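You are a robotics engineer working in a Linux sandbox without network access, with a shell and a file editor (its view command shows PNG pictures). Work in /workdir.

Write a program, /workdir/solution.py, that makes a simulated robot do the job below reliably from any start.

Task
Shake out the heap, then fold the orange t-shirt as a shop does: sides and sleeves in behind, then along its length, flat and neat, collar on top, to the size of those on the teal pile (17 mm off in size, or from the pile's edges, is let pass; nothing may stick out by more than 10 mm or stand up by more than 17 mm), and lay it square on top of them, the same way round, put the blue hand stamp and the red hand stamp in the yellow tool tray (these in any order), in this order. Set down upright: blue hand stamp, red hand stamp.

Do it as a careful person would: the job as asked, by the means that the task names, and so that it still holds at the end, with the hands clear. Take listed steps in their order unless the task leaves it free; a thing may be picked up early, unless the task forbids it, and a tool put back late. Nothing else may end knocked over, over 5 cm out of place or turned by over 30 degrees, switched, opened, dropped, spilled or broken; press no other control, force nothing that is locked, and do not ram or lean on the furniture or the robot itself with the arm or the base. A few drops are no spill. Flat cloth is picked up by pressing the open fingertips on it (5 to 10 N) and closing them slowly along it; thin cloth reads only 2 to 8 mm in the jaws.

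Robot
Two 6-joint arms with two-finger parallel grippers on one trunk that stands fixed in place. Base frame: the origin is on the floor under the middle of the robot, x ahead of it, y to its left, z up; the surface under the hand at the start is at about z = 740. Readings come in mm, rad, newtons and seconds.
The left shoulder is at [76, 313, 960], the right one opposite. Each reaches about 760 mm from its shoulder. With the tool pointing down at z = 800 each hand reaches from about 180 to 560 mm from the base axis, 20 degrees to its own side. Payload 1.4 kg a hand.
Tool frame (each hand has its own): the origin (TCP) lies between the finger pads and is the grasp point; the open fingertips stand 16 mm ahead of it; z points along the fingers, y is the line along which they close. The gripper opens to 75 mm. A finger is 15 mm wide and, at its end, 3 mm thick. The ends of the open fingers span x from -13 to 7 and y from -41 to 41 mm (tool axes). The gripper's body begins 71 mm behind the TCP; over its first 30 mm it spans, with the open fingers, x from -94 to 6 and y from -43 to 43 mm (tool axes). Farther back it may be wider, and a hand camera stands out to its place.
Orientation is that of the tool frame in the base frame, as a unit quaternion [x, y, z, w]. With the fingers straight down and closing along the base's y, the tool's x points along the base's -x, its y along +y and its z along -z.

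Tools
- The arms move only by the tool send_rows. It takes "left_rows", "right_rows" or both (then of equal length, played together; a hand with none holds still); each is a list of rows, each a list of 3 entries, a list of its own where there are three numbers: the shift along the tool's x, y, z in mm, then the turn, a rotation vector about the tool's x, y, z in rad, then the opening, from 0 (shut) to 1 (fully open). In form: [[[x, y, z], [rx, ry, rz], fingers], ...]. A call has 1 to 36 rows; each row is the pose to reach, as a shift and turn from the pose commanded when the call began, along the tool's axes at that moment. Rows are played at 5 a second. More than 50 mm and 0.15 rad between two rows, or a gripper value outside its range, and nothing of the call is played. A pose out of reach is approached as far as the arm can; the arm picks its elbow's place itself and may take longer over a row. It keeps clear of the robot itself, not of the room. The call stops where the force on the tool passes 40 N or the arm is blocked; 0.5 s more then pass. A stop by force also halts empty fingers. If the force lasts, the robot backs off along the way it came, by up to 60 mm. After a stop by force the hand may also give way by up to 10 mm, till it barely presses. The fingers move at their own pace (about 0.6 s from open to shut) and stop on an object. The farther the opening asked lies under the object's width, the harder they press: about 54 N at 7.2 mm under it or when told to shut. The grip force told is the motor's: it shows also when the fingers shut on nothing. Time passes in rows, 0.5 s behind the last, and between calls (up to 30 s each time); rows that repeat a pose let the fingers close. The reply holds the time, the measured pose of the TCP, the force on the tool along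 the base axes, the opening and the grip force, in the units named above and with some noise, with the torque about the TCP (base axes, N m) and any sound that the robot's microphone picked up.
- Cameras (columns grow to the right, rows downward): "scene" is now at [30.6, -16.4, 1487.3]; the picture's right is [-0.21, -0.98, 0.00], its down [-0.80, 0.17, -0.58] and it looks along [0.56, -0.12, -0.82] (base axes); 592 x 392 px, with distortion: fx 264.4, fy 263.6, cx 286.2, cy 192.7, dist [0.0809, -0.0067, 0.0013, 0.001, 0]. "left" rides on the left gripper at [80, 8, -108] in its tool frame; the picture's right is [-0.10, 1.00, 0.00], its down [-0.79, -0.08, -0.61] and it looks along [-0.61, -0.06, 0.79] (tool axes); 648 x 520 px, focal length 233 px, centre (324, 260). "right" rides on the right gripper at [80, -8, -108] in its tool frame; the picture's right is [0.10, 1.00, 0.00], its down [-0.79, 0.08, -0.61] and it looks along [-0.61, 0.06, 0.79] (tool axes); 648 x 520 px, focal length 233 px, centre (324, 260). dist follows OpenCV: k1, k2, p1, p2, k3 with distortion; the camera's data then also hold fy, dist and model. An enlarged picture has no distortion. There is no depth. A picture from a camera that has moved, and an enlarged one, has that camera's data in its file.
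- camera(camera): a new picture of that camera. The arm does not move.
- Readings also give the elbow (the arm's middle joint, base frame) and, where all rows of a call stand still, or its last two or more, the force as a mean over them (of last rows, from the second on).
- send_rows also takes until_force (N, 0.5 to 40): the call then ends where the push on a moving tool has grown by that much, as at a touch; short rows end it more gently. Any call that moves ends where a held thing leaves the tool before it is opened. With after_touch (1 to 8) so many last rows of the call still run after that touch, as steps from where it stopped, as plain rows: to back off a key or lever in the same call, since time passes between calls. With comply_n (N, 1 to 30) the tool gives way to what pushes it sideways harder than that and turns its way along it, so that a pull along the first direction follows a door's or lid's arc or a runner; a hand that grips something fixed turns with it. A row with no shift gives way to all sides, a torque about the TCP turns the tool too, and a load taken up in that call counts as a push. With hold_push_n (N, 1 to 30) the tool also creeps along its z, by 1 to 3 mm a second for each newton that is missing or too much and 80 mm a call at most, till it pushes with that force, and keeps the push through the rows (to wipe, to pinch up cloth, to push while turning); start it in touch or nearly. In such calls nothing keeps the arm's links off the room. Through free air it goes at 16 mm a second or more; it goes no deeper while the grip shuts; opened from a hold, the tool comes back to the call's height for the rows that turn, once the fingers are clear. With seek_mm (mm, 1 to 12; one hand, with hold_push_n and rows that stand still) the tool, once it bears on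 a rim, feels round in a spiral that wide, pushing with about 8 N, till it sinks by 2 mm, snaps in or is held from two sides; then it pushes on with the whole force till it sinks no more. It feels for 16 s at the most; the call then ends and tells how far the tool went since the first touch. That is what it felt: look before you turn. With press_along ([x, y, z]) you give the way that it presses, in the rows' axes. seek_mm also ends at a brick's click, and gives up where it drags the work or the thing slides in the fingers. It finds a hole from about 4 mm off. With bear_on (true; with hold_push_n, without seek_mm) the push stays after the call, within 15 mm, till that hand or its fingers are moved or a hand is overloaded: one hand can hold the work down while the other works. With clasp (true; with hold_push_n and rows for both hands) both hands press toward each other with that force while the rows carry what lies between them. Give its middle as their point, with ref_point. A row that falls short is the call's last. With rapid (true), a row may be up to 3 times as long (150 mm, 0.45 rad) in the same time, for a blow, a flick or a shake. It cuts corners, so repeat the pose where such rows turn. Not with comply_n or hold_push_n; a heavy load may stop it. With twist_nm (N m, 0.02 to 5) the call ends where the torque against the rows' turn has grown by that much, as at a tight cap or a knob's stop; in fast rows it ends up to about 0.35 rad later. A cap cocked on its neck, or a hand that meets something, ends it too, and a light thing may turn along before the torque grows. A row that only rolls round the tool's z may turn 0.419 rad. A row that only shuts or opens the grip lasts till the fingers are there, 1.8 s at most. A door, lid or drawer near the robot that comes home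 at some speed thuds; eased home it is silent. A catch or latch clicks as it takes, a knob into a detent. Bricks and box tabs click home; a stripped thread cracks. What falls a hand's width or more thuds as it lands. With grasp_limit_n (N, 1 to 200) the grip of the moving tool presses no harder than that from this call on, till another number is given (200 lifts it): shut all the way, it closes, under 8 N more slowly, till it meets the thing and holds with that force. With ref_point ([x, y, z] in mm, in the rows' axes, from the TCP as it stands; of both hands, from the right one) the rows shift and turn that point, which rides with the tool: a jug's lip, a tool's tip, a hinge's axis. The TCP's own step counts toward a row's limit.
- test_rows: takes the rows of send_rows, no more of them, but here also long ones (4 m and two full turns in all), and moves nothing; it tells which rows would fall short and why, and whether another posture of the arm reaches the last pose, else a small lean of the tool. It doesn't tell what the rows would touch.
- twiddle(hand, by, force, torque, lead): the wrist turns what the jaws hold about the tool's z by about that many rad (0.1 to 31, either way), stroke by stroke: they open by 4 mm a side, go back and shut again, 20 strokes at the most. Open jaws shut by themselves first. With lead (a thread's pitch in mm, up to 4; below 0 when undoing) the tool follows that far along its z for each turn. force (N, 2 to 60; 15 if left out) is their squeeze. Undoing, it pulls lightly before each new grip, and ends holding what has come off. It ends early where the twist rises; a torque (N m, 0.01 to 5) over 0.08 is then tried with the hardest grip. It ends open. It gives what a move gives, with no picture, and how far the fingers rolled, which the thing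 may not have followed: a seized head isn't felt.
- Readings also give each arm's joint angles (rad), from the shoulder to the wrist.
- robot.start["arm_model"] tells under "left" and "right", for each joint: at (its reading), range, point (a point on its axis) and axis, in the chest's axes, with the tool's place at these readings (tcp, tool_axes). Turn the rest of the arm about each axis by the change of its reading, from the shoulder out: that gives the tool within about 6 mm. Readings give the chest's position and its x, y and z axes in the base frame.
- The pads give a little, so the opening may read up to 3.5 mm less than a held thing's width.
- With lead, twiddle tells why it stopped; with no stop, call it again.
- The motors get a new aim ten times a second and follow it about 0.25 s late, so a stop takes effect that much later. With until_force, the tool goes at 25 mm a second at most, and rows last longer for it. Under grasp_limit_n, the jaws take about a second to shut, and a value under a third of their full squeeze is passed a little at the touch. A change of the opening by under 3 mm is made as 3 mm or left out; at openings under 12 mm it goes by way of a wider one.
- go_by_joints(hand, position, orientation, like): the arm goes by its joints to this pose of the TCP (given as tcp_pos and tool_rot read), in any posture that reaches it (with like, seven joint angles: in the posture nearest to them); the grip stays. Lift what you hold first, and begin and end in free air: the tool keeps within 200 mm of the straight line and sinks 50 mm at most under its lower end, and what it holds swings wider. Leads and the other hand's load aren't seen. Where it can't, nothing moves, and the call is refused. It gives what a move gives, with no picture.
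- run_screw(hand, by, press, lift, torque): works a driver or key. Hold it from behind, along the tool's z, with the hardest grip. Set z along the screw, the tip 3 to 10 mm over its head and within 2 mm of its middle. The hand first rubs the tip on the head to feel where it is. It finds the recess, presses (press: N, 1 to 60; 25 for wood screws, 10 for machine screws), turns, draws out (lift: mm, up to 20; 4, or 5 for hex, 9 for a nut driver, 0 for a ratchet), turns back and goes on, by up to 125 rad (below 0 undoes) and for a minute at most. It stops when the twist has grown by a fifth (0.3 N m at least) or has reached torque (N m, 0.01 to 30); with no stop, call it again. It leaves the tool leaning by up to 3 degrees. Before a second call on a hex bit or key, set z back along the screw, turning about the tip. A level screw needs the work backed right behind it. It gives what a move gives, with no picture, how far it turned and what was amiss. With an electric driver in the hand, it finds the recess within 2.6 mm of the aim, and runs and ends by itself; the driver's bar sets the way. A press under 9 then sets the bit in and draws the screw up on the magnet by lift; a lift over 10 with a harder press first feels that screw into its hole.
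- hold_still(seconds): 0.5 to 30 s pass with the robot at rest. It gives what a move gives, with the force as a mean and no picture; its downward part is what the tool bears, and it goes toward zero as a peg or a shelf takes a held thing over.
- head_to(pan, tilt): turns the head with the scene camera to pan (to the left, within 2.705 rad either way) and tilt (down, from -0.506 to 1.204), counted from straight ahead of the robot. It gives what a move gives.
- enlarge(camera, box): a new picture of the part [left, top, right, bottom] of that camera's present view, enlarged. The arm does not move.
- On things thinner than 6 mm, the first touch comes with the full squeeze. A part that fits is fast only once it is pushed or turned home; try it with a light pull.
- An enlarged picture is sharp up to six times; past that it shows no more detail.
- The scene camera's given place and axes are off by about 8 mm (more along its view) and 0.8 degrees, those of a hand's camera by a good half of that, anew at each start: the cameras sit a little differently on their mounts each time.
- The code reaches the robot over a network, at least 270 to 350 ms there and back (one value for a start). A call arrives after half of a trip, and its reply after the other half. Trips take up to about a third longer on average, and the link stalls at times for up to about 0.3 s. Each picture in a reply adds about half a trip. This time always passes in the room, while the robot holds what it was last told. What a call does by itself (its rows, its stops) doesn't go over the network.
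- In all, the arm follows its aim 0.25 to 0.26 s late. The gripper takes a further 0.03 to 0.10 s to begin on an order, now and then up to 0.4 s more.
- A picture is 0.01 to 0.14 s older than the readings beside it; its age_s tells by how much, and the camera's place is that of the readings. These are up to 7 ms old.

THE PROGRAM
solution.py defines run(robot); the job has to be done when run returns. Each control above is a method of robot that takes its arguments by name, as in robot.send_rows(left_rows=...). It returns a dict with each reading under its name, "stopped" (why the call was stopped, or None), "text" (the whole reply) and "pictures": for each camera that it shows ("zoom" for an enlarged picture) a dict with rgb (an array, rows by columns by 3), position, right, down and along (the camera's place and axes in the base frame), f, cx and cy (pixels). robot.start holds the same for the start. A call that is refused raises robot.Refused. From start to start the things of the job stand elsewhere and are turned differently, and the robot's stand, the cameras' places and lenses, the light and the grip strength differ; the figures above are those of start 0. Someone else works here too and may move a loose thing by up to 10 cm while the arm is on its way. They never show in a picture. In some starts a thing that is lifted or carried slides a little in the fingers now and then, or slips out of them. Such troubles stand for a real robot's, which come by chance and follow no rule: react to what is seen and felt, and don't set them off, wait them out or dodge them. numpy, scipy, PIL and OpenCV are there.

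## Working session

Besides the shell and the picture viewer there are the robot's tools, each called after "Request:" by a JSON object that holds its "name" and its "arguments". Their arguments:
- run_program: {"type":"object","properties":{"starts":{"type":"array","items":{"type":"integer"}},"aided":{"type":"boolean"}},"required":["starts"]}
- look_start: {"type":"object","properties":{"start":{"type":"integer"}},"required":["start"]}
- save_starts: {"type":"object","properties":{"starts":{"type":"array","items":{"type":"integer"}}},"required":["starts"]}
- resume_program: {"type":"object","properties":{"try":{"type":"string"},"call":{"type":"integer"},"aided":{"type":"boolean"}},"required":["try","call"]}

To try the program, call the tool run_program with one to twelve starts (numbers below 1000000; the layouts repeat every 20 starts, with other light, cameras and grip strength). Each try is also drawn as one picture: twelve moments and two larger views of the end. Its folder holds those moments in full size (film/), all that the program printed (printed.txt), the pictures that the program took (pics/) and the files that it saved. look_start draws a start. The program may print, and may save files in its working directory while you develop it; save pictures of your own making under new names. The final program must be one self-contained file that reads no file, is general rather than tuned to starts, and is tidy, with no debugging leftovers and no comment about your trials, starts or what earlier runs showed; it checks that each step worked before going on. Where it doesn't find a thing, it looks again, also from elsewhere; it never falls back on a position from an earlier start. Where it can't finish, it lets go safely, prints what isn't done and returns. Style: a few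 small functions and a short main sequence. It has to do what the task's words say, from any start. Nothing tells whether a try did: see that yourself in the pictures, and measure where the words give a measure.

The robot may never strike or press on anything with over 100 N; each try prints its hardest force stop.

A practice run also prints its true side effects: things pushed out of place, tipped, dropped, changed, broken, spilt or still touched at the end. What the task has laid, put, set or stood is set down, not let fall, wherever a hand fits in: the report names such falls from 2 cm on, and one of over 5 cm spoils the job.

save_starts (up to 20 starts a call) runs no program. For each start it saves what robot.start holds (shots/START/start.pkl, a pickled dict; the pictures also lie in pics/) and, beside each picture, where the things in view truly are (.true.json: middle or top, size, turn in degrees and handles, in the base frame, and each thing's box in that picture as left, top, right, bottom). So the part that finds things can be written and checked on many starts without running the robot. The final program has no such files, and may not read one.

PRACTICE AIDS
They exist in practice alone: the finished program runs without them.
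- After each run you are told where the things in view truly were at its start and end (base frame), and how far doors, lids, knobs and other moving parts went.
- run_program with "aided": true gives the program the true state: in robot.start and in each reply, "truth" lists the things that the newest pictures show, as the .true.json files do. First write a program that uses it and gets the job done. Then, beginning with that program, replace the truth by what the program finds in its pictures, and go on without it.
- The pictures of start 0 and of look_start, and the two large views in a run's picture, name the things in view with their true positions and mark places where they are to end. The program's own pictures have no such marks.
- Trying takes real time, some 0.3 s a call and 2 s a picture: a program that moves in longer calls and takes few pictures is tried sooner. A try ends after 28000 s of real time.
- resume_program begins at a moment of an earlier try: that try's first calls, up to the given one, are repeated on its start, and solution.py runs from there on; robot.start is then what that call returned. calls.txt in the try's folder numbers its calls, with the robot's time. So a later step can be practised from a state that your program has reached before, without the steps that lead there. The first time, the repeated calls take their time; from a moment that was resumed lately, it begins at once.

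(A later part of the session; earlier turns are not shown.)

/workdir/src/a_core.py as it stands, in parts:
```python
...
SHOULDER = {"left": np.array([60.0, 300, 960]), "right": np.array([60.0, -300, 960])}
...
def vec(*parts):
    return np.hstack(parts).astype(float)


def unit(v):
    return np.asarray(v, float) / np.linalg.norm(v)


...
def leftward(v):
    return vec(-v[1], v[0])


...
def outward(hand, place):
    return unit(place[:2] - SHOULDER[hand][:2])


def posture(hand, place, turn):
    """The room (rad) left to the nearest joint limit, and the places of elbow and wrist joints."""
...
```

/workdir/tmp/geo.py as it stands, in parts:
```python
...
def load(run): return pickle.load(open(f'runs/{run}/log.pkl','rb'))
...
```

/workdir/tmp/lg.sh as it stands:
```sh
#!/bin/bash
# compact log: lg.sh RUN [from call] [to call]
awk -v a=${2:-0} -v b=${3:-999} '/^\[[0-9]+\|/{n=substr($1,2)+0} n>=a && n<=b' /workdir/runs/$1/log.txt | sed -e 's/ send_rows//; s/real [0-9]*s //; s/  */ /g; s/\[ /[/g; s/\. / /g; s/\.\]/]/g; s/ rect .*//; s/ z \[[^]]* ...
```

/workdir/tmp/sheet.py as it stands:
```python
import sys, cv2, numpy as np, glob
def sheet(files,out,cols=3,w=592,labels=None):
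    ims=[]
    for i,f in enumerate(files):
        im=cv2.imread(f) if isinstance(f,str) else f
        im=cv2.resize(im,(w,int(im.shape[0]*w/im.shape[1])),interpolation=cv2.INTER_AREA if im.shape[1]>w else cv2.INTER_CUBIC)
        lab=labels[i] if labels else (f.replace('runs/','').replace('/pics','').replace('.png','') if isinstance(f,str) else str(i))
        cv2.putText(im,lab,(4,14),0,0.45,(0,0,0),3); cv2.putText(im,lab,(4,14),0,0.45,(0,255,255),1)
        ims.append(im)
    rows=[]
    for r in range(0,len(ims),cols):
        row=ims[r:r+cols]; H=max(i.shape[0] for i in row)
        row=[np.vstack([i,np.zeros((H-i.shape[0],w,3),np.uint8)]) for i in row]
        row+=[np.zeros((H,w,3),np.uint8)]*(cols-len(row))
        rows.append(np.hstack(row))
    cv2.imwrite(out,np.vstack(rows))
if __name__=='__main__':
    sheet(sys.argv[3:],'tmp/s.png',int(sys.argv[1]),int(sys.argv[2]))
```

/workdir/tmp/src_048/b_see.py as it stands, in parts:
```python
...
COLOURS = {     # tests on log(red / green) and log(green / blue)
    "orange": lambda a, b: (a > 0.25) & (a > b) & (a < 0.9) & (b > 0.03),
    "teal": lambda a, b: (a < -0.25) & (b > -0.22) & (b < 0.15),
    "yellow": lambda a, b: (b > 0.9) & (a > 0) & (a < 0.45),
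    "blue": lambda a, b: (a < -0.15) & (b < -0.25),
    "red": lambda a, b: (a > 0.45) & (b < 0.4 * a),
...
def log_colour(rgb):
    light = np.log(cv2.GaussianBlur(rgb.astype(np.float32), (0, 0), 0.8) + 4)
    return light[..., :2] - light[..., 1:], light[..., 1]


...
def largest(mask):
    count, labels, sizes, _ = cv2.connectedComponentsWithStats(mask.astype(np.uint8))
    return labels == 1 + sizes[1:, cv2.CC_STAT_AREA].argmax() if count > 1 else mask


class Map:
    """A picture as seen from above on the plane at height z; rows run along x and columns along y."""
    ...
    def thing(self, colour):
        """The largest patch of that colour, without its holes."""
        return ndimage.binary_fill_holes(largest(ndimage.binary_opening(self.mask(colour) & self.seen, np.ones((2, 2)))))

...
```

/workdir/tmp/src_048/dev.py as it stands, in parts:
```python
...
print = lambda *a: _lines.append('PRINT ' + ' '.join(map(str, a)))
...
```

```bash
cd /workdir && cat > tmp/comp2.py <<'E'
import re,glob,numpy as np,pickle,sys
sys.path.insert(0,'/workdir'); import solution as S
from scipy.spatial.transform import Rotation as Rot
from scipy.optimize import nnls
def jac(hand,place,turn):
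    elbow,knuckle,wrist=S.posture(hand,place,turn)[1]
    out=S.vec(S.outward(hand,wrist),0); side=S.vec(S.leftward(out),0); root=S.SHOULDER[hand]+20*out
    ax=[(S.vec(0,0,1),S.SHOULDER[hand]),(side,root),(side,elbow),(side,knuckle),(S.unit(wrist-knuckle),wrist),(turn.apply([0,0,1]),wrist)]
    return np.array([np.cross(a,place-p) for a,p in ax])/1000
D=[]
for f in sorted(glob.glob('runs/054_*/log.txt')):
    log=pickle.load(open(f[:-3]+'pkl','rb')); hov={}
    for l in open(f).read().split('\n'):
        m=re.match(r'\[(\d+)[|\]]',l)
        if m: n=int(m[1]); push='push' in l or 'stopped' in l
        m=re.match(r'\s+([lr]) goal \[([^\]]*)\] z \[([^\]]*)\] err \[([^\]]*)\] F \[([^\]]*)\] gap ([\d.]+)',l)
        if m and not push:
            h={'l':'left','r':'right'}[m[1]]; g,z,e,F=[np.array(m[i].split(),float) for i in (2,3,4,5)]; gap=float(m[6])
            if 765<g[2]<790 and gap>30: hov[h]=(e,F)
            if g[2]<745 and gap>30 and h in hov:
                o=log[n][1]; t=Rot.from_quat(o[h+'_tool_rot']); p=o[h+'_tcp_pos']+t.apply(S.TIP)
                D.append((h,p,t,e,F,gap,jac(h,p,t),*hov[h],f[14:16]))
    del log
pickle.dump(D,open('tmp/comp.pkl','wb'))
np.set_printoptions(precision=1,suppress=True,linewidth=200)
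for name,sub in (('abs',0),('delta',1)):
    A=np.vstack([(J*(J@(F-sub*F0))[:,None]).T for h,p,t,e,F,gap,J,e0,F0,_ in D]); b=np.hstack([d[3]-sub*d[7] for d in D])
    c,_=nnls(A,b); print(name,len(D),'compliance mrad/Nm',c,'rms',np.std((A@c-b).reshape(-1,3),0))
r=np.array([np.linalg.norm(d[1][:2]-S.SHOULDER[d[0]][:2]) for d in D]); Fz=np.array([d[4][2] for d in D]); ez=np.array([d[3][2] for d in D]); e0=np.array([d[7][2] for d in D]); F0=np.array([d[8][2] for d in D])
Fr=np.array([d[4][:2]@S.outward(d[0],d[1]) for d in D]); er=np.array([d[3][:2]@S.outward(d[0],d[1]) for d in D])
for a in range(180,680,50):
    k=(r>=a)&(r<a+50)
    if k.sum(): print(a,k.sum(),'Fz',np.percentile(Fz[k],[10,50,90]),'ez',np.percentile(ez[k],[10,50,90]),'hover e',np.percentile(e0[k],[10,50,90]),'F0',np.percentile(F0[k],[10,50,90]),'Frad',np.median(Fr[k]).round(1),'erad',np.median(er[k]).round(1),'mm/N',np.median((ez-e0)[k]/(Fz-F0)[k]).round(2))
E
python3 tmp/comp2.py
```

```text
abs 283 compliance mrad/Nm [  1.2   9.8   0.   15.6  28.5 183.9] rms [4.8 4.2 5.6]
delta 283 compliance mrad/Nm [  0.    7.2   0.   12.7  54.3 159.3] rms [4.6 4.1 4.7]
180 3 Fz [ 4.9  5.9 10.9] ez [ 8.6  9.9 11. ] hover e [1.  2.2 3.6] F0 [0.4 0.8 1.1] Frad -0.0 erad -1.1 mm/N 0.94
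230 38 Fz [ 7.8 13.7 22.2] ez [ 8.8 18.7 27.9] hover e [2.6 6.4 8. ] F0 [0.9 1.4 2.7] Frad -1.6 erad 3.0 mm/N 1.1
280 21 Fz [ 5.5  7.  16.9] ez [ 7.7  8.9 11.1] hover e [-0.1  4.6  5.4] F0 [0.2 0.8 1.3] Frad 0.3 erad 4.0 mm/N 0.74
330 18 Fz [ 7.4 16.1 19.5] ez [11.3 13.2 17.2] hover e [3.5 5.  6.2] F0 [0.4 0.9 1.7] Frad -3.8 erad 6.9 mm/N 0.65
380 4 Fz [12.6 22.9 23.4] ez [18.9 24.2 24.3] hover e [6.  6.5 7.2] F0 [0.7 1.2 2. ] Frad -5.6 erad 11.3 mm/N 0.83
430 19 Fz [ 2.5  7.7 10.4] ez [11.4 18.5 22.2] hover e [4.3 7.1 9.5] F0 [-0.2  0.5  0.9] Frad 2.4 erad 4.9 mm/N 1.52
480 38 Fz [ 6.6  8.9 10.2] ez [14.9 23.6 25.1] hover e [-4.5  7.6 10.9] F0 [-0.4  0.5  1.2] Frad 1.9 erad 6.8 mm/N 2.01
530 37 Fz [ 7.   9.5 11. ] ez [19.3 27.1 31.3] hover e [ 2.4  9.5 12. ] F0 [0.1 0.6 1.7] Frad 0.3 erad 8.1 mm/N 2.03
580 72 Fz [ 7.7 12.  14.7] ez [32.6 37.3 47.3] hover e [ 9.6 12.2 14.7] F0 [-0.2  0.9  1.6] Frad -2.6 erad 13.6 mm/N 2.41
630 20 Fz [ 6.1  9.5 14. ] ez [37.4 39.8 46. ] hover e [ 9.6 11.1 14. ] F0 [-0.4  1.   1.2] Frad -3.0 erad 15.0 mm/N 3.13
```

```bash
cd /workdir && cat > tmp/tilt.py <<'E'
"""true tilt of the hand from its picture of the flat shirt"""
import re,glob,numpy as np,pickle,sys,cv2
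sys.path.insert(0,'/workdir'); import solution as S
from scipy.spatial.transform import Rotation as Rot
from scipy import ndimage,optimize
np.set_printoptions(precision=2,suppress=True,linewidth=200)
for d in sys.argv[1:]:
    L=pickle.load(open(f'runs/{d}/log.pkl','rb')); R=pickle.load(open(f'runs/{d}/rig.pkl','rb'))
    st=pickle.loads(R[max(k for k in R if k!='scene')])[0]; scene=R['scene']; done=set()
    for i,(n,o) in enumerate(L):
        if n=='enlarge': head=o['pictures']['zoom']; hi=i; tr=[t for t in o['truth'] if 'orange' in t['name']]
        if n=='send_rows': state=o
        if n=='camera' and i>9:
            hand=[h for h in S.SIDE if h in o['pictures']]
            if not hand or not tr or tr[0]['lies_open']<0.55 or (hi,hand[0]) in done: continue
            hand=hand[0]; done.add((hi,hand))
            view=S.Map({**head,'grey':st['grey']['scene'],'position':head['position']+st['nearer']*scene['along']},S.WORK_AREA,744); shape=view.thing('orange')
            sd=(ndimage.distance_transform_edt(~shape)-ndimage.distance_transform_edt(shape))*1.5
            p=o['pictures'][hand]; turn=Rot.from_quat(state[hand+'_tool_rot']); tip=state[hand+'_tcp_pos']+turn.apply(S.TIP)
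            pos=p['position']+turn.apply(st['mount'][hand])
            tint,light=S.log_colour(p['rgb']); m=S.COLOURS['orange'](*np.moveaxis(tint-st['grey'][hand],-1,0)); m=ndimage.binary_fill_holes(S.largest(m))
            dark=ndimage.binary_dilation(cv2.GaussianBlur(p['rgb'].max(-1),(0,0),1)<0.6*np.median(p['rgb'].max(-1)[~m]),iterations=5)
            c=max(cv2.findContours(m.astype(np.uint8),0,1)[0],key=len)[::3,0]; c=c[(c[:,0]>2)&(c[:,1]>2)&(c[:,0]<645)&(c[:,1]<330)]; c=c[~dark[c[:,1],c[:,0]]]
            rays=p['along']+np.outer((c[:,0]-p['cx'])/p['f'],p['right'])+np.outer((c[:,1]-p['cy'])/p['f'],p['down'])
            def res(x):
                r=Rot.from_rotvec(x[:3]/100); P=tip+x[3:]+r.apply(pos-tip); D=r.apply(rays); s=(744-P[2])/np.minimum(D[:,2],-0.05); q=P[:2]+D[:,:2]*s[:,None]
                far=np.linalg.norm(D,axis=1)*s
                return np.r_[ndimage.map_coordinates(sd,((q-view.origin)/1.5).T,order=1,mode='nearest')/(1+(far/200)**2),x[:3]/3,x[3:]/8]
            f=optimize.least_squares(res,np.zeros(6),loss='soft_l1',f_scale=2); f=optimize.least_squares(res,f.x,loss='cauchy',f_scale=1.5)
            print(d[-7:],i,hand[0],tip.round(0),'n',len(c),'rms',f'{np.median(np.abs(f.fun[:-6])):.1f}','tool rot',turn.inv().apply(f.x[:3]/100),'shift',f.x[3:].round(0),'open',tr[0]['lies_open'])
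E
python3 tmp/tilt.py 054_start{19,20,21,22,26,29,32,35,38} | sort -k1,1 -k3,3 -s
```

```text
start19 121 l [484.  87. 770.] n 136 rms 0.4 tool rot [-0.03  0.12 -0.06] shift [4. 6. 5.] open 0.69
start19 140 l [312. 125. 775.] n 126 rms 0.8 tool rot [-0.11 -0.03 -0.09] shift [11.  6. -4.] open 0.93
start19 200 l [533.  51. 774.] n 125 rms 0.3 tool rot [-0.05  0.14 -0.08] shift [-2. 10.  5.] open 0.74
start19 209 l [538.  43. 781.] n 157 rms 0.4 tool rot [-0.03  0.11 -0.07] shift [ 2.  7. -1.] open 0.74
start19 216 l [539.  43. 782.] n 154 rms 0.4 tool rot [-0.04  0.11 -0.05] shift [ 2.  9. -0.] open 0.74
start19 233 l [320. 143. 774.] n 146 rms 0.5 tool rot [-0.09  0.02 -0.06] shift [11.  5.  0.] open 0.97
start19 127 r [ 470. -224.  775.] n 137 rms 0.5 tool rot [ 0.03  0.   -0.02] shift [-2. -4. -2.] open 0.69
start19 144 r [ 420. -264.  774.] n 116 rms 2.3 tool rot [-0.2  -0.02 -0.42] shift [ -6. -11.  67.] open 0.93
start19 220 r [ 525. -235.  776.] n 126 rms 0.2 tool rot [ 0.05 -0.   -0.02] shift [ 1. -4. -2.] open 0.74
start19 241 r [ 377. -279.  775.] n 87 rms 0.7 tool rot [ 0.13 -0.06  0.  ] shift [-7. -2. 22.] open 0.75
start19 253 r [ 631. -157.  747.] n 90 rms 0.9 tool rot [0.16 0.08 0.07] shift [14. 32. -4.] open 0.56
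start20 57 l [504.  52. 778.] n 173 rms 0.4 tool rot [-0.02 -0.05  0.01] shift [ -0. -11.   2.] open 0.66
start20 66 l [516.  46. 783.] n 141 rms 0.3 tool rot [-0.03  0.   -0.01] shift [ 0. -7.  6.] open 0.66
start20 83 l [325. 206. 774.] n 100 rms 0.3 tool rot [ 0.01 -0.04  0.02] shift [ 2. -6.  1.] open 0.99
start20 70 r [ 477. -242.  779.] n 100 rms 0.6 tool rot [0.05 0.13 0.09] shift [  3. -14.   6.] open 0.66
start20 91 r [ 387. -259.  774.] n 38 rms 0.2 tool rot [ 0.04 -0.03  0.  ] shift [  5. -12.  -9.] open 0.76
start21 54 l [519.  57. 779.] n 119 rms 0.3 tool rot [ 0.    0.04 -0.03] shift [-1. -6. -2.] open 0.69
start21 73 l [329. 177. 775.] n 119 rms 0.4 tool rot [ 0.02 -0.01  0.01] shift [-0. -7. -7.] open 0.96
start21 58 r [ 490. -212.  777.] n 147 rms 0.5 tool rot [-0.09  0.09  0.14] shift [  4. -25. -17.] open 0.69
start21 81 r [ 392. -238.  775.] n 67 rms 0.3 tool rot [-0.04  0.06  0.04] shift [  5. -12. -13.] open 0.73
start22 53 l [550.  46. 781.] n 113 rms 0.4 tool rot [-0.01  0.01 -0.06] shift [-13.  -1.  -8.] open 0.68
start22 74 l [331. 190. 774.] n 124 rms 0.3 tool rot [ 0.   -0.04 -0.03] shift [-16.   5.  -7.] open 0.99
start22 59 r [ 528. -243.  776.] n 159 rms 0.5 tool rot [-0.07  0.05  0.01] shift [ -9.   6. -18.] open 0.68
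start22 82 r [ 371. -279.  774.] n 70 rms 0.6 tool rot [ 0.01 -0.   -0.07] shift [-14.   3.   2.] open 0.76
start26 57 l [541.  49. 768.] n 133 rms 0.3 tool rot [ 0.05 -0.01  0.01] shift [ 6. 15. -2.] open 0.7
start26 76 l [346. 191. 767.] n 115 rms 0.4 tool rot [ 0.03 -0.06  0.02] shift [ 1. 13.  7.] open 0.99
start26 61 r [ 514. -237.  767.] n 127 rms 0.4 tool rot [ 0.01  0.13 -0.02] shift [-1. 11.  0.] open 0.7
start26 84 r [ 372. -284.  772.] n 47 rms 0.6 tool rot [ 0.06  0.   -0.01] shift [ 5. 18. -3.] open 0.77
start29 34 l [535.  48. 779.] n 113 rms 0.4 tool rot [ 0.01  0.1  -0.09] shift [-7.  2. -4.] open 0.68
start29 59 l [299. 138. 775.] n 147 rms 1.1 tool rot [-0.46 -0.67 -0.32] shift [-77. -56.  82.] open 0.97
start29 77 l [600. 130. 779.] n 112 rms 0.4 tool rot [-0.09  0.12 -0.14] shift [-14.  -4.   3.] open 0.61
start29 40 r [ 526. -236.  776.] n 106 rms 0.3 tool rot [-0.05  0.05  0.05] shift [  3. -11.  -9.] open 0.68
start29 67 r [ 387. -255.  775.] n 57 rms 0.6 tool rot [-0.02 -0.01  0.03] shift [ -5. -13.   4.] open 0.78
start29 87 r [ 663. -120.  751.] n 95 rms 1.1 tool rot [0.2  0.62 0.23] shift [  3. -15.   2.] open 0.57
start32 32 l [535.  36. 783.] n 155 rms 0.4 tool rot [-0.01  0.02 -0.1 ] shift [ 2.  3. -4.] open 0.68
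start32 55 l [313. 149. 774.] n 127 rms 0.3 tool rot [-0.   -0.04 -0.09] shift [-3.  4. -0.] open 0.97
start32 74 l [599. 129. 743.] n 106 rms 0.5 tool rot [-0.15  0.12 -0.22] shift [  1. -11.  11.] open 0.56
start32 38 r [ 499. -256.  777.] n 142 rms 0.4 tool rot [0.03 0.05 0.04] shift [-0.  2.  1.] open 0.68
start32 63 r [ 370. -268.  775.] n 47 rms 0.6 tool rot [0.03 0.02 0.09] shift [-1.  1.  1.] open 0.77
start35 47 l [564.  13. 747.] n 112 rms 0.5 tool rot [-0.04  0.05 -0.01] shift [-9. -1. -1.] open 0.68
start35 68 l [296. 117. 775.] n 160 rms 1.1 tool rot [-0.51 -0.77 -0.33] shift [-89. -61.  67.] open 0.96
start35 86 l [587. 121. 777.] n 162 rms 0.6 tool rot [-0.02  0.08 -0.01] shift [ -0.   3. -12.] open 0.55
start35 49 r [ 544. -267.  776.] n 149 rms 0.4 tool rot [-0.01  0.03  0.04] shift [-1. -1. -9.] open 0.68
start35 76 r [ 393. -300.  774.] n 37 rms 0.5 tool rot [ 0.07 -0.02  0.05] shift [-4. -3. -3.] open 0.77
start38 32 l [523.   7. 784.] n 181 rms 0.4 tool rot [-0.06  0.03  0.02] shift [ 9. 13.  1.] open 0.67
start38 57 l [310. 111. 774.] n 161 rms 1.1 tool rot [-0.5  -0.66 -0.26] shift [-53. -31.  46.] open 0.97
start38 76 l [609. 112. 748.] n 102 rms 0.6 tool rot [-0.19  0.05 -0.09] shift [ 9. -4.  5.] open 0.55
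start38 89 l [645. 243. 833.] n 57 rms 0.7 tool rot [-0.22  0.03  0.  ] shift [ 0. -2.  9.] open 0.56
start38 112 l [544. 240. 825.] n 55 rms 0.3 tool rot [-0.16 -0.07 -0.06] shift [ -0.   6. -14.] open 0.56
start38 40 r [ 501. -274.  776.] n 138 rms 0.4 tool rot [0.05 0.   0.03] shift [ 4.  1. 10.] open 0.67
start38 65 r [ 403. -285.  776.] n 65 rms 0.3 tool rot [ 0.06 -0.02  0.02] shift [8. 7. 6.] open 0.77
```

```bash
cd /workdir && python3 - <<'E'
import pickle,cv2,sys
sys.path.insert(0,'tmp'); from sheet import sheet
ims=[];labs=[]
for s,ii in ((29,(12,16,59,61,67)),(32,(12,55,63,74)),(22,(74,82,90)),(21,(81,91,93)),(26,(84,))):
    L=pickle.load(open(f'runs/054_start{s}/log.pkl','rb'))
    for i in ii:
        j=i
        while L[j][0]!='camera': j+=1
        p=list(L[j][1]['pictures'].values())[0]['rgb']
        ims.append(p[60:330,160:490,::-1].copy()); labs.append(f'{s} {j}')
sheet(ims,'tmp/s.png',4,480,labs)
E
```

```text
(no output)
```

View /workdir/tmp/s.png

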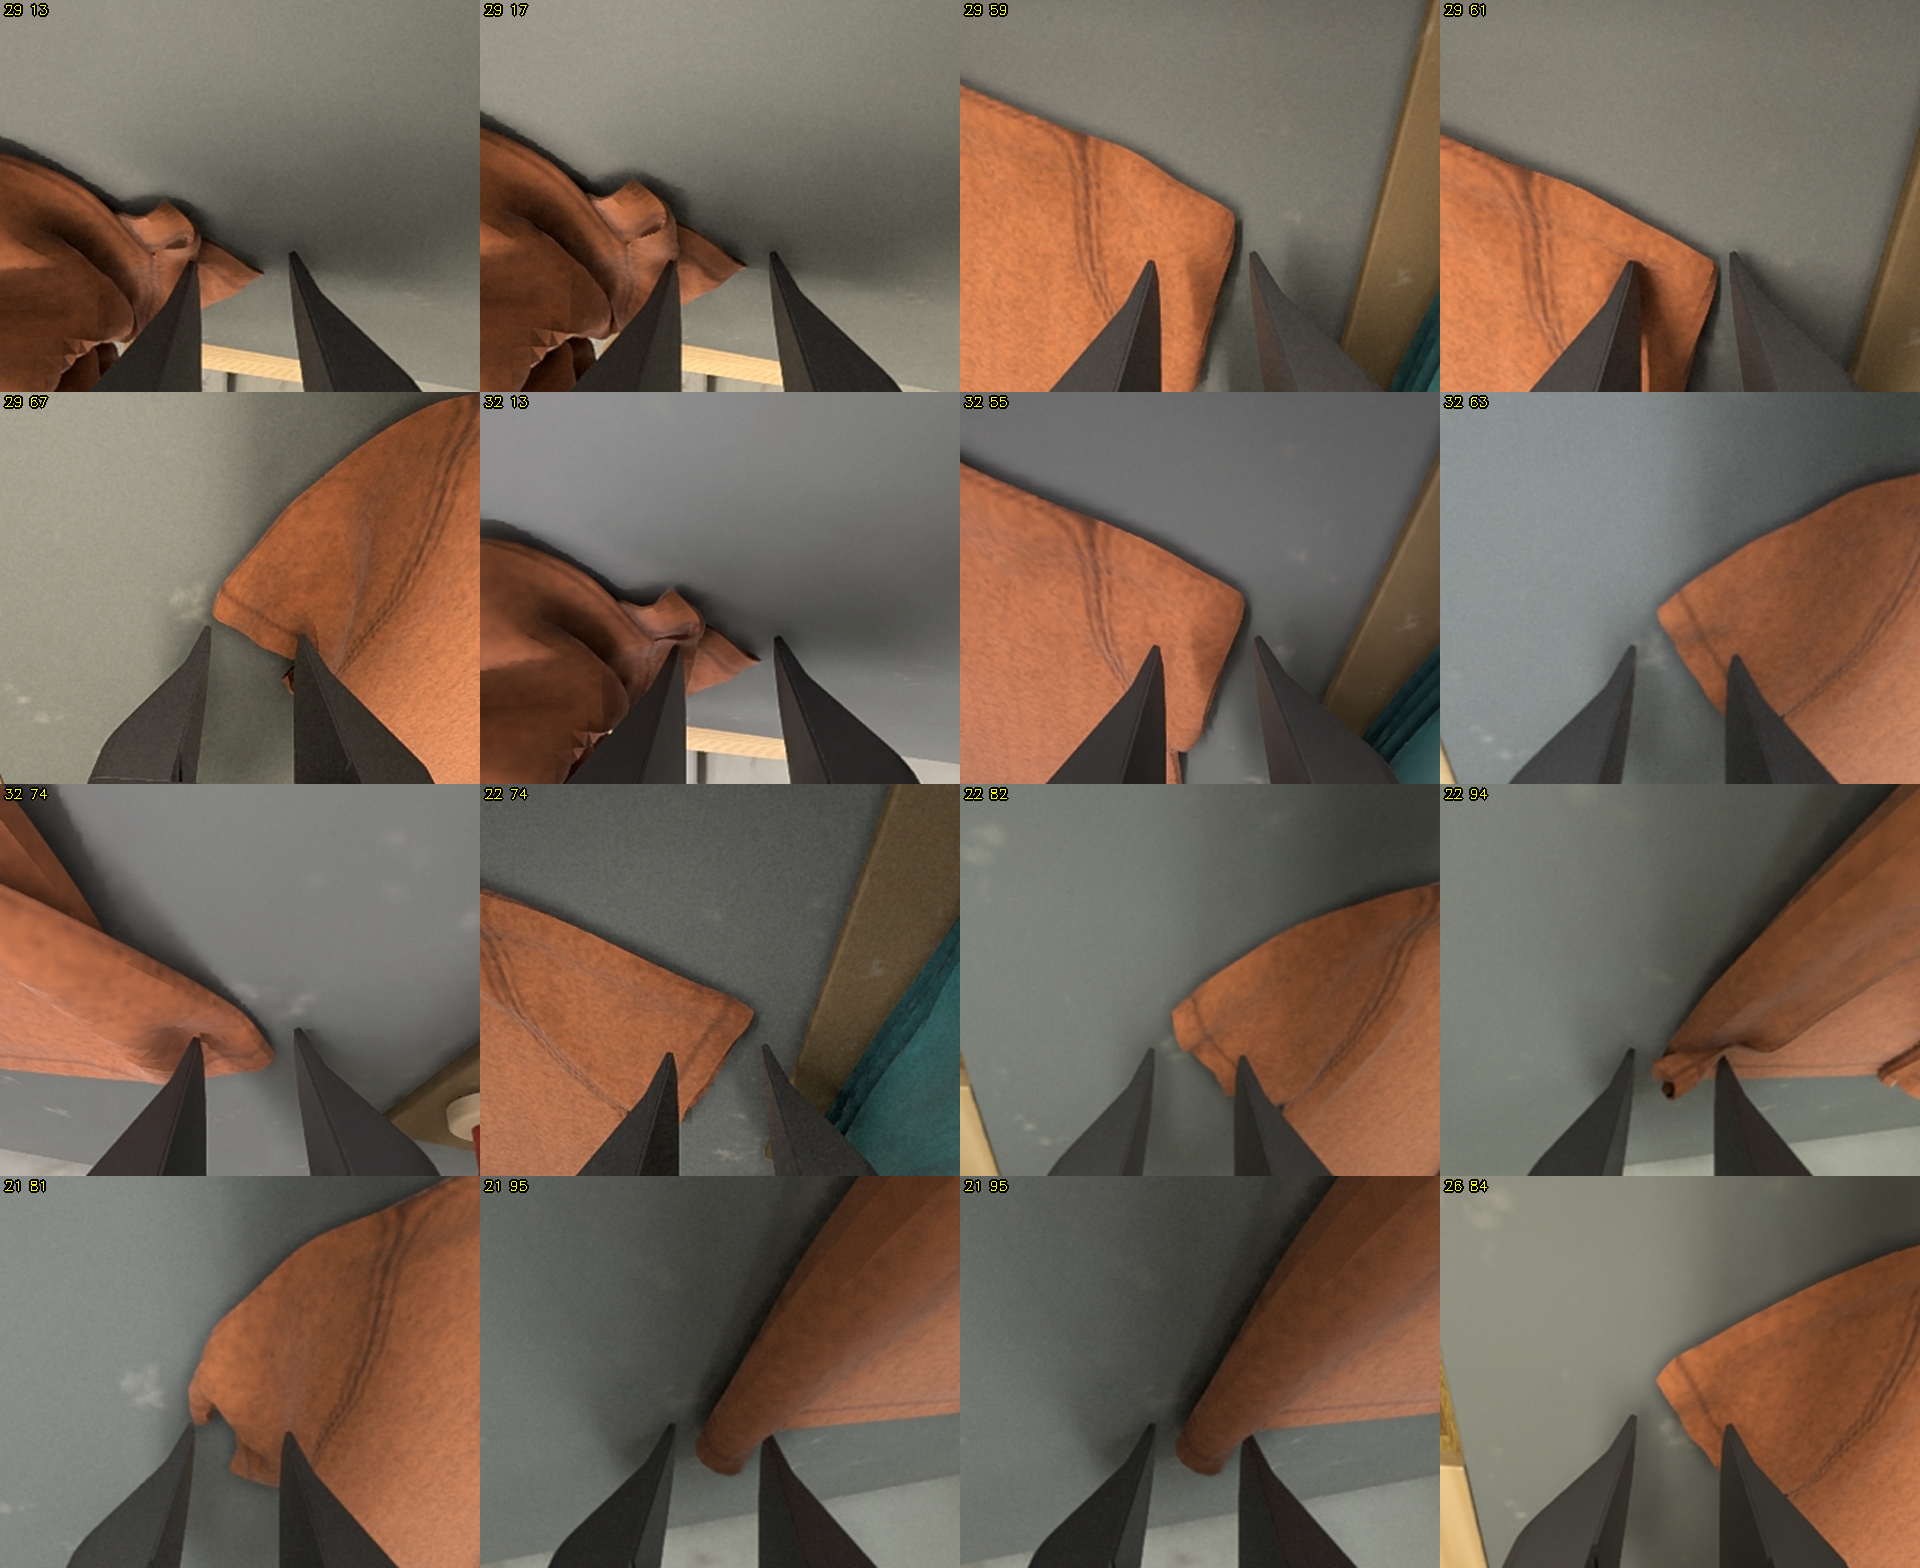

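```bash
cd /workdir && for s in 29 32 35 38; do echo $s $(ls runs/054_start$s/film | tr '\n' ' ') $(grep -B1 -E "goal \[ *3[0-9][0-9]\. .* 1250\.\]" runs/054_start$s/log.txt | grep -o "t=[0-9.]*" | tr '\n' ' '); done; python3 tmp/sheet.py 4 480 runs/054_start29/film/0[2-5]* runs/054_start32/film/0[2-5]* runs/054_start35/film/0[2-5]* runs/054_start38/film/0[2-5]*
```

```text
29 00_0s.png 01_18s.png 02_51s.png 03_72s.png 04_94s.png 05_114s.png 06_148s.png 07_176s.png 08_220s.png 09_261s.png 10_324s.png 11_363s.png t=97.9 t=99.2 t=100.5 t=103.4 t=111.6 t=114.5
32 00_0s.png 01_18s.png 02_40s.png 03_57s.png 04_77s.png 05_98s.png 06_130s.png 07_166s.png 08_199s.png 09_234s.png 10_275s.png 11_307s.png t=84.5 t=85.8 t=87.1 t=90.0 t=98.3 t=101.2
35 00_0s.png 01_19s.png 02_48s.png 03_70s.png 04_97s.png 05_118s.png 06_152s.png 07_190s.png 08_240s.png 09_295s.png 10_376s.png 11_420s.png t=137.5 t=138.8 t=140.1 t=143.1 t=151.5 t=154.6
38 00_0s.png 01_17s.png 02_40s.png 03_57s.png 04_76s.png 05_96s.png 06_112s.png 07_135s.png 08_164s.png 09_192s.png 10_226s.png 11_253s.png t=86.4 t=87.7 t=89.0 t=91.9 t=100.1 t=103.0
```

View /workdir/tmp/s.png

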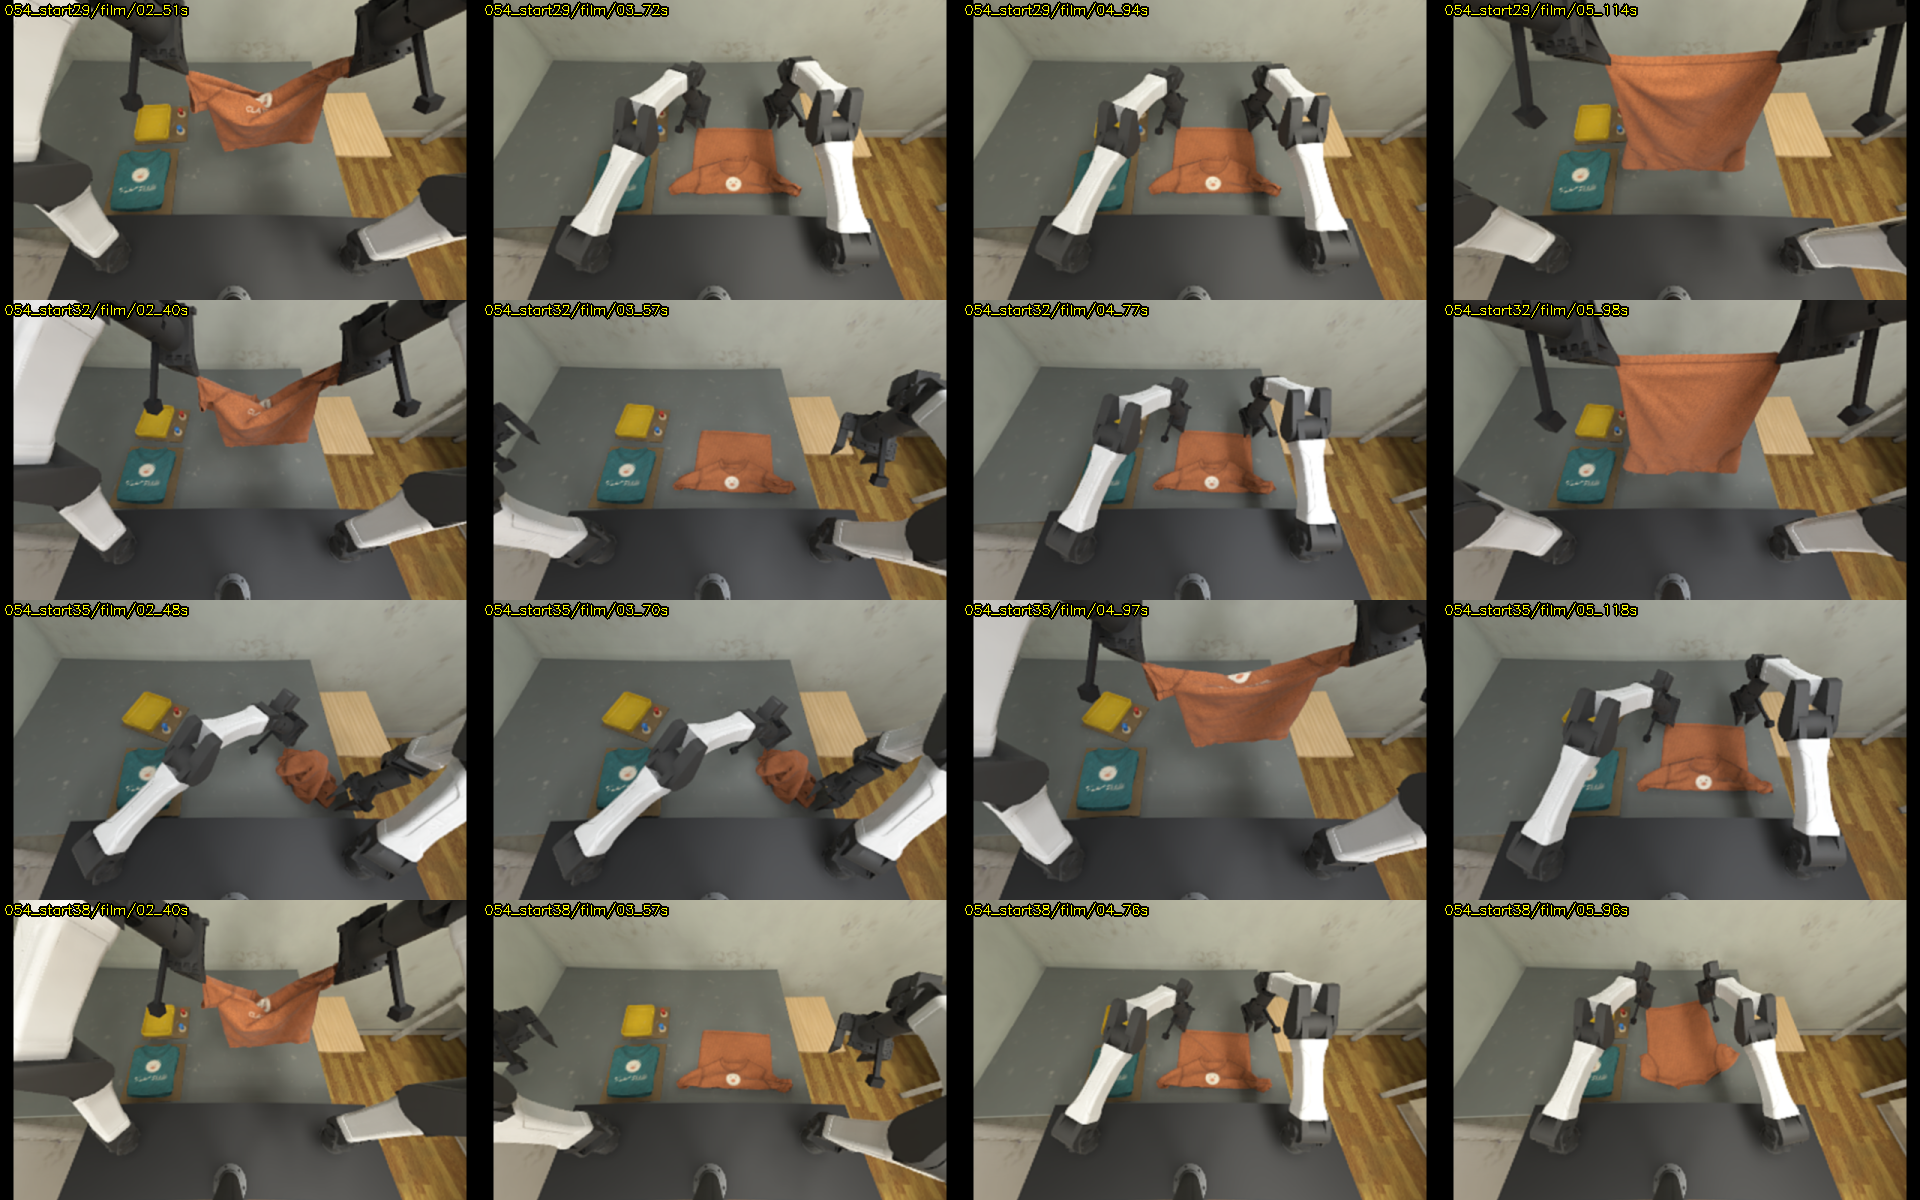

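```bash
cd /workdir && python3 tmp/sheet.py 4 470 $(for s in 22 26 29; do ls runs/054_start$s/*_z_hang.png runs/054_start$s/*_land.png runs/054_start$s/*_z_final.png; ls runs/054_start$s/*_pack.png | grep -v z_; done); grep -h "land:" runs/054_start{22,26,29,35,20}/log.txt; bash tmp/lg.sh 054_start22 114 128 300
```

```text
      land: fold [ -8.7 -20.9] middle [-10.3   4.4] [(([ 62.7, -66.2]), 809), (([58.2, 63. ]), 821)]
      land: fold [-3.4 -8.8] middle [-2.3 -1.4] [(([ 68.1, -69.9]), 805), (([68. , 59.1]), 824)]
      land: fold [-10.8 -13.5] middle [ 7.2 19.9] [(([ 57. , -71.2]), 808), (([52.8, 69.7]), 811)]
      land: fold [-20.2 -20.1] middle [ 0.6 -4.4] [(([ 63.8, -66. ]), 807), (([61.6, 59.3]), 811)]
      land: fold [-20.1 -20.7] middle [ -1.4 -10.1] [(([ 64. , -60.1]), 809), (([57.6, 57.9]), 810)]

[117|71] t=277.1  | l goal [465 26 771] err [3.9 0.5 11.8] F [0.9 -0.5 1.1] gap 56.5 | r goal [477 -117 771] err [4.2 0.1 9.5] F [1 0.7 0.8] gap 56.0
[118|72] t=279.9  | l goal [454 30 723] err [8.1 -0.3 22.8] F [2.2 -1.4 10 ] gap 56.5
[119|73] t=293.0  | l goal [461 26 745] err [0.2 -3.2 7.9] F [-2.7 1.3 0.8] gap 7.0 | pinched left miss [3.4 -3.4] z 753.36 gap 7.00 offset [16.5 -2.9 -0.1] view 0.82
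[120|74] t=295.8  | r goal [467 -119 725] err [7.7 1.1 19.4] F [3.3 0.1 7.7] gap 56.0
[121|75] t=309.4  | r goal [473 -116 745] err [1.6 6.9 9.9] F [-4.1 -0.6 0.2] gap 7.2 | pinched right miss [2.4 1 ] z 755.32 gap 7.20 offset [18.9 -4 -0.9] view 0.82
[122|76] t=312.1  | l goal [368 18 1030] err [-1.9 -3.8 -1.3] F [2.5 -1.7 0.8] gap 7.0 | r goal [379 -126 1030] err [-2.2 3.4 -4.9] F [-1.5 0.4 -2.5] gap 7.2
[123|77] t=315.8  | l goal [210 428 1020] err [0.6 -9.3 -1.1] F [1.7 -0.1 2 ] gap 7.0 | r goal [197 285 1020] err [-1.4 5.4 3.7] F [1.3 3.8 1 ] gap 7.0
[124|78] t=317.1  | l goal [198 429 985] err [-0.4 -10.1 3.3] F [1.4 -1.8 0.2] gap 7.0 | r goal [185 286 985] err [0.3 3.5 11.6] F [-1 -0.5 0.1] gap 7.0 | truth [[244,393,980],[214,319,979],[205,347,970],[164,318,967]] neck [251.0,369.0,998.0] open 0.15 top 1017.00
[126|79] t=321.2  | l goal [364 413 805] err [-8 -5.1 3.8] F [-2.4 -1.5 0.1] gap 7.0 | r goal [351 270 805] err [-2.1 9.2 15.5] F [-1 1.5 0.7] gap 7.0 | truth [[403,380,802],[377,308,804],[360,333,801],[320,305,812]] neck [414.0,357.0,818.0] open 0.24 top 847.00 | land: fold [-8.7 -20.9] middle [-10
[128|80] t=327.5  | l goal [310 540 965] err [1.1 -2.5 -2.4] F [2 0.2 0.7] gap 75.0 | r goal [305 -400 965] err [-3.6 0.9 -3.8] F [-0.3 0.7 0.2] gap 74.8 | truth [[406,377,798],[377,306,800],[361,333,801],[322,305,813]] neck [419.0,355.0,792.0] open 0.27 top 832.00 | final [[10 17 19 20 22 19 13 2 7
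```

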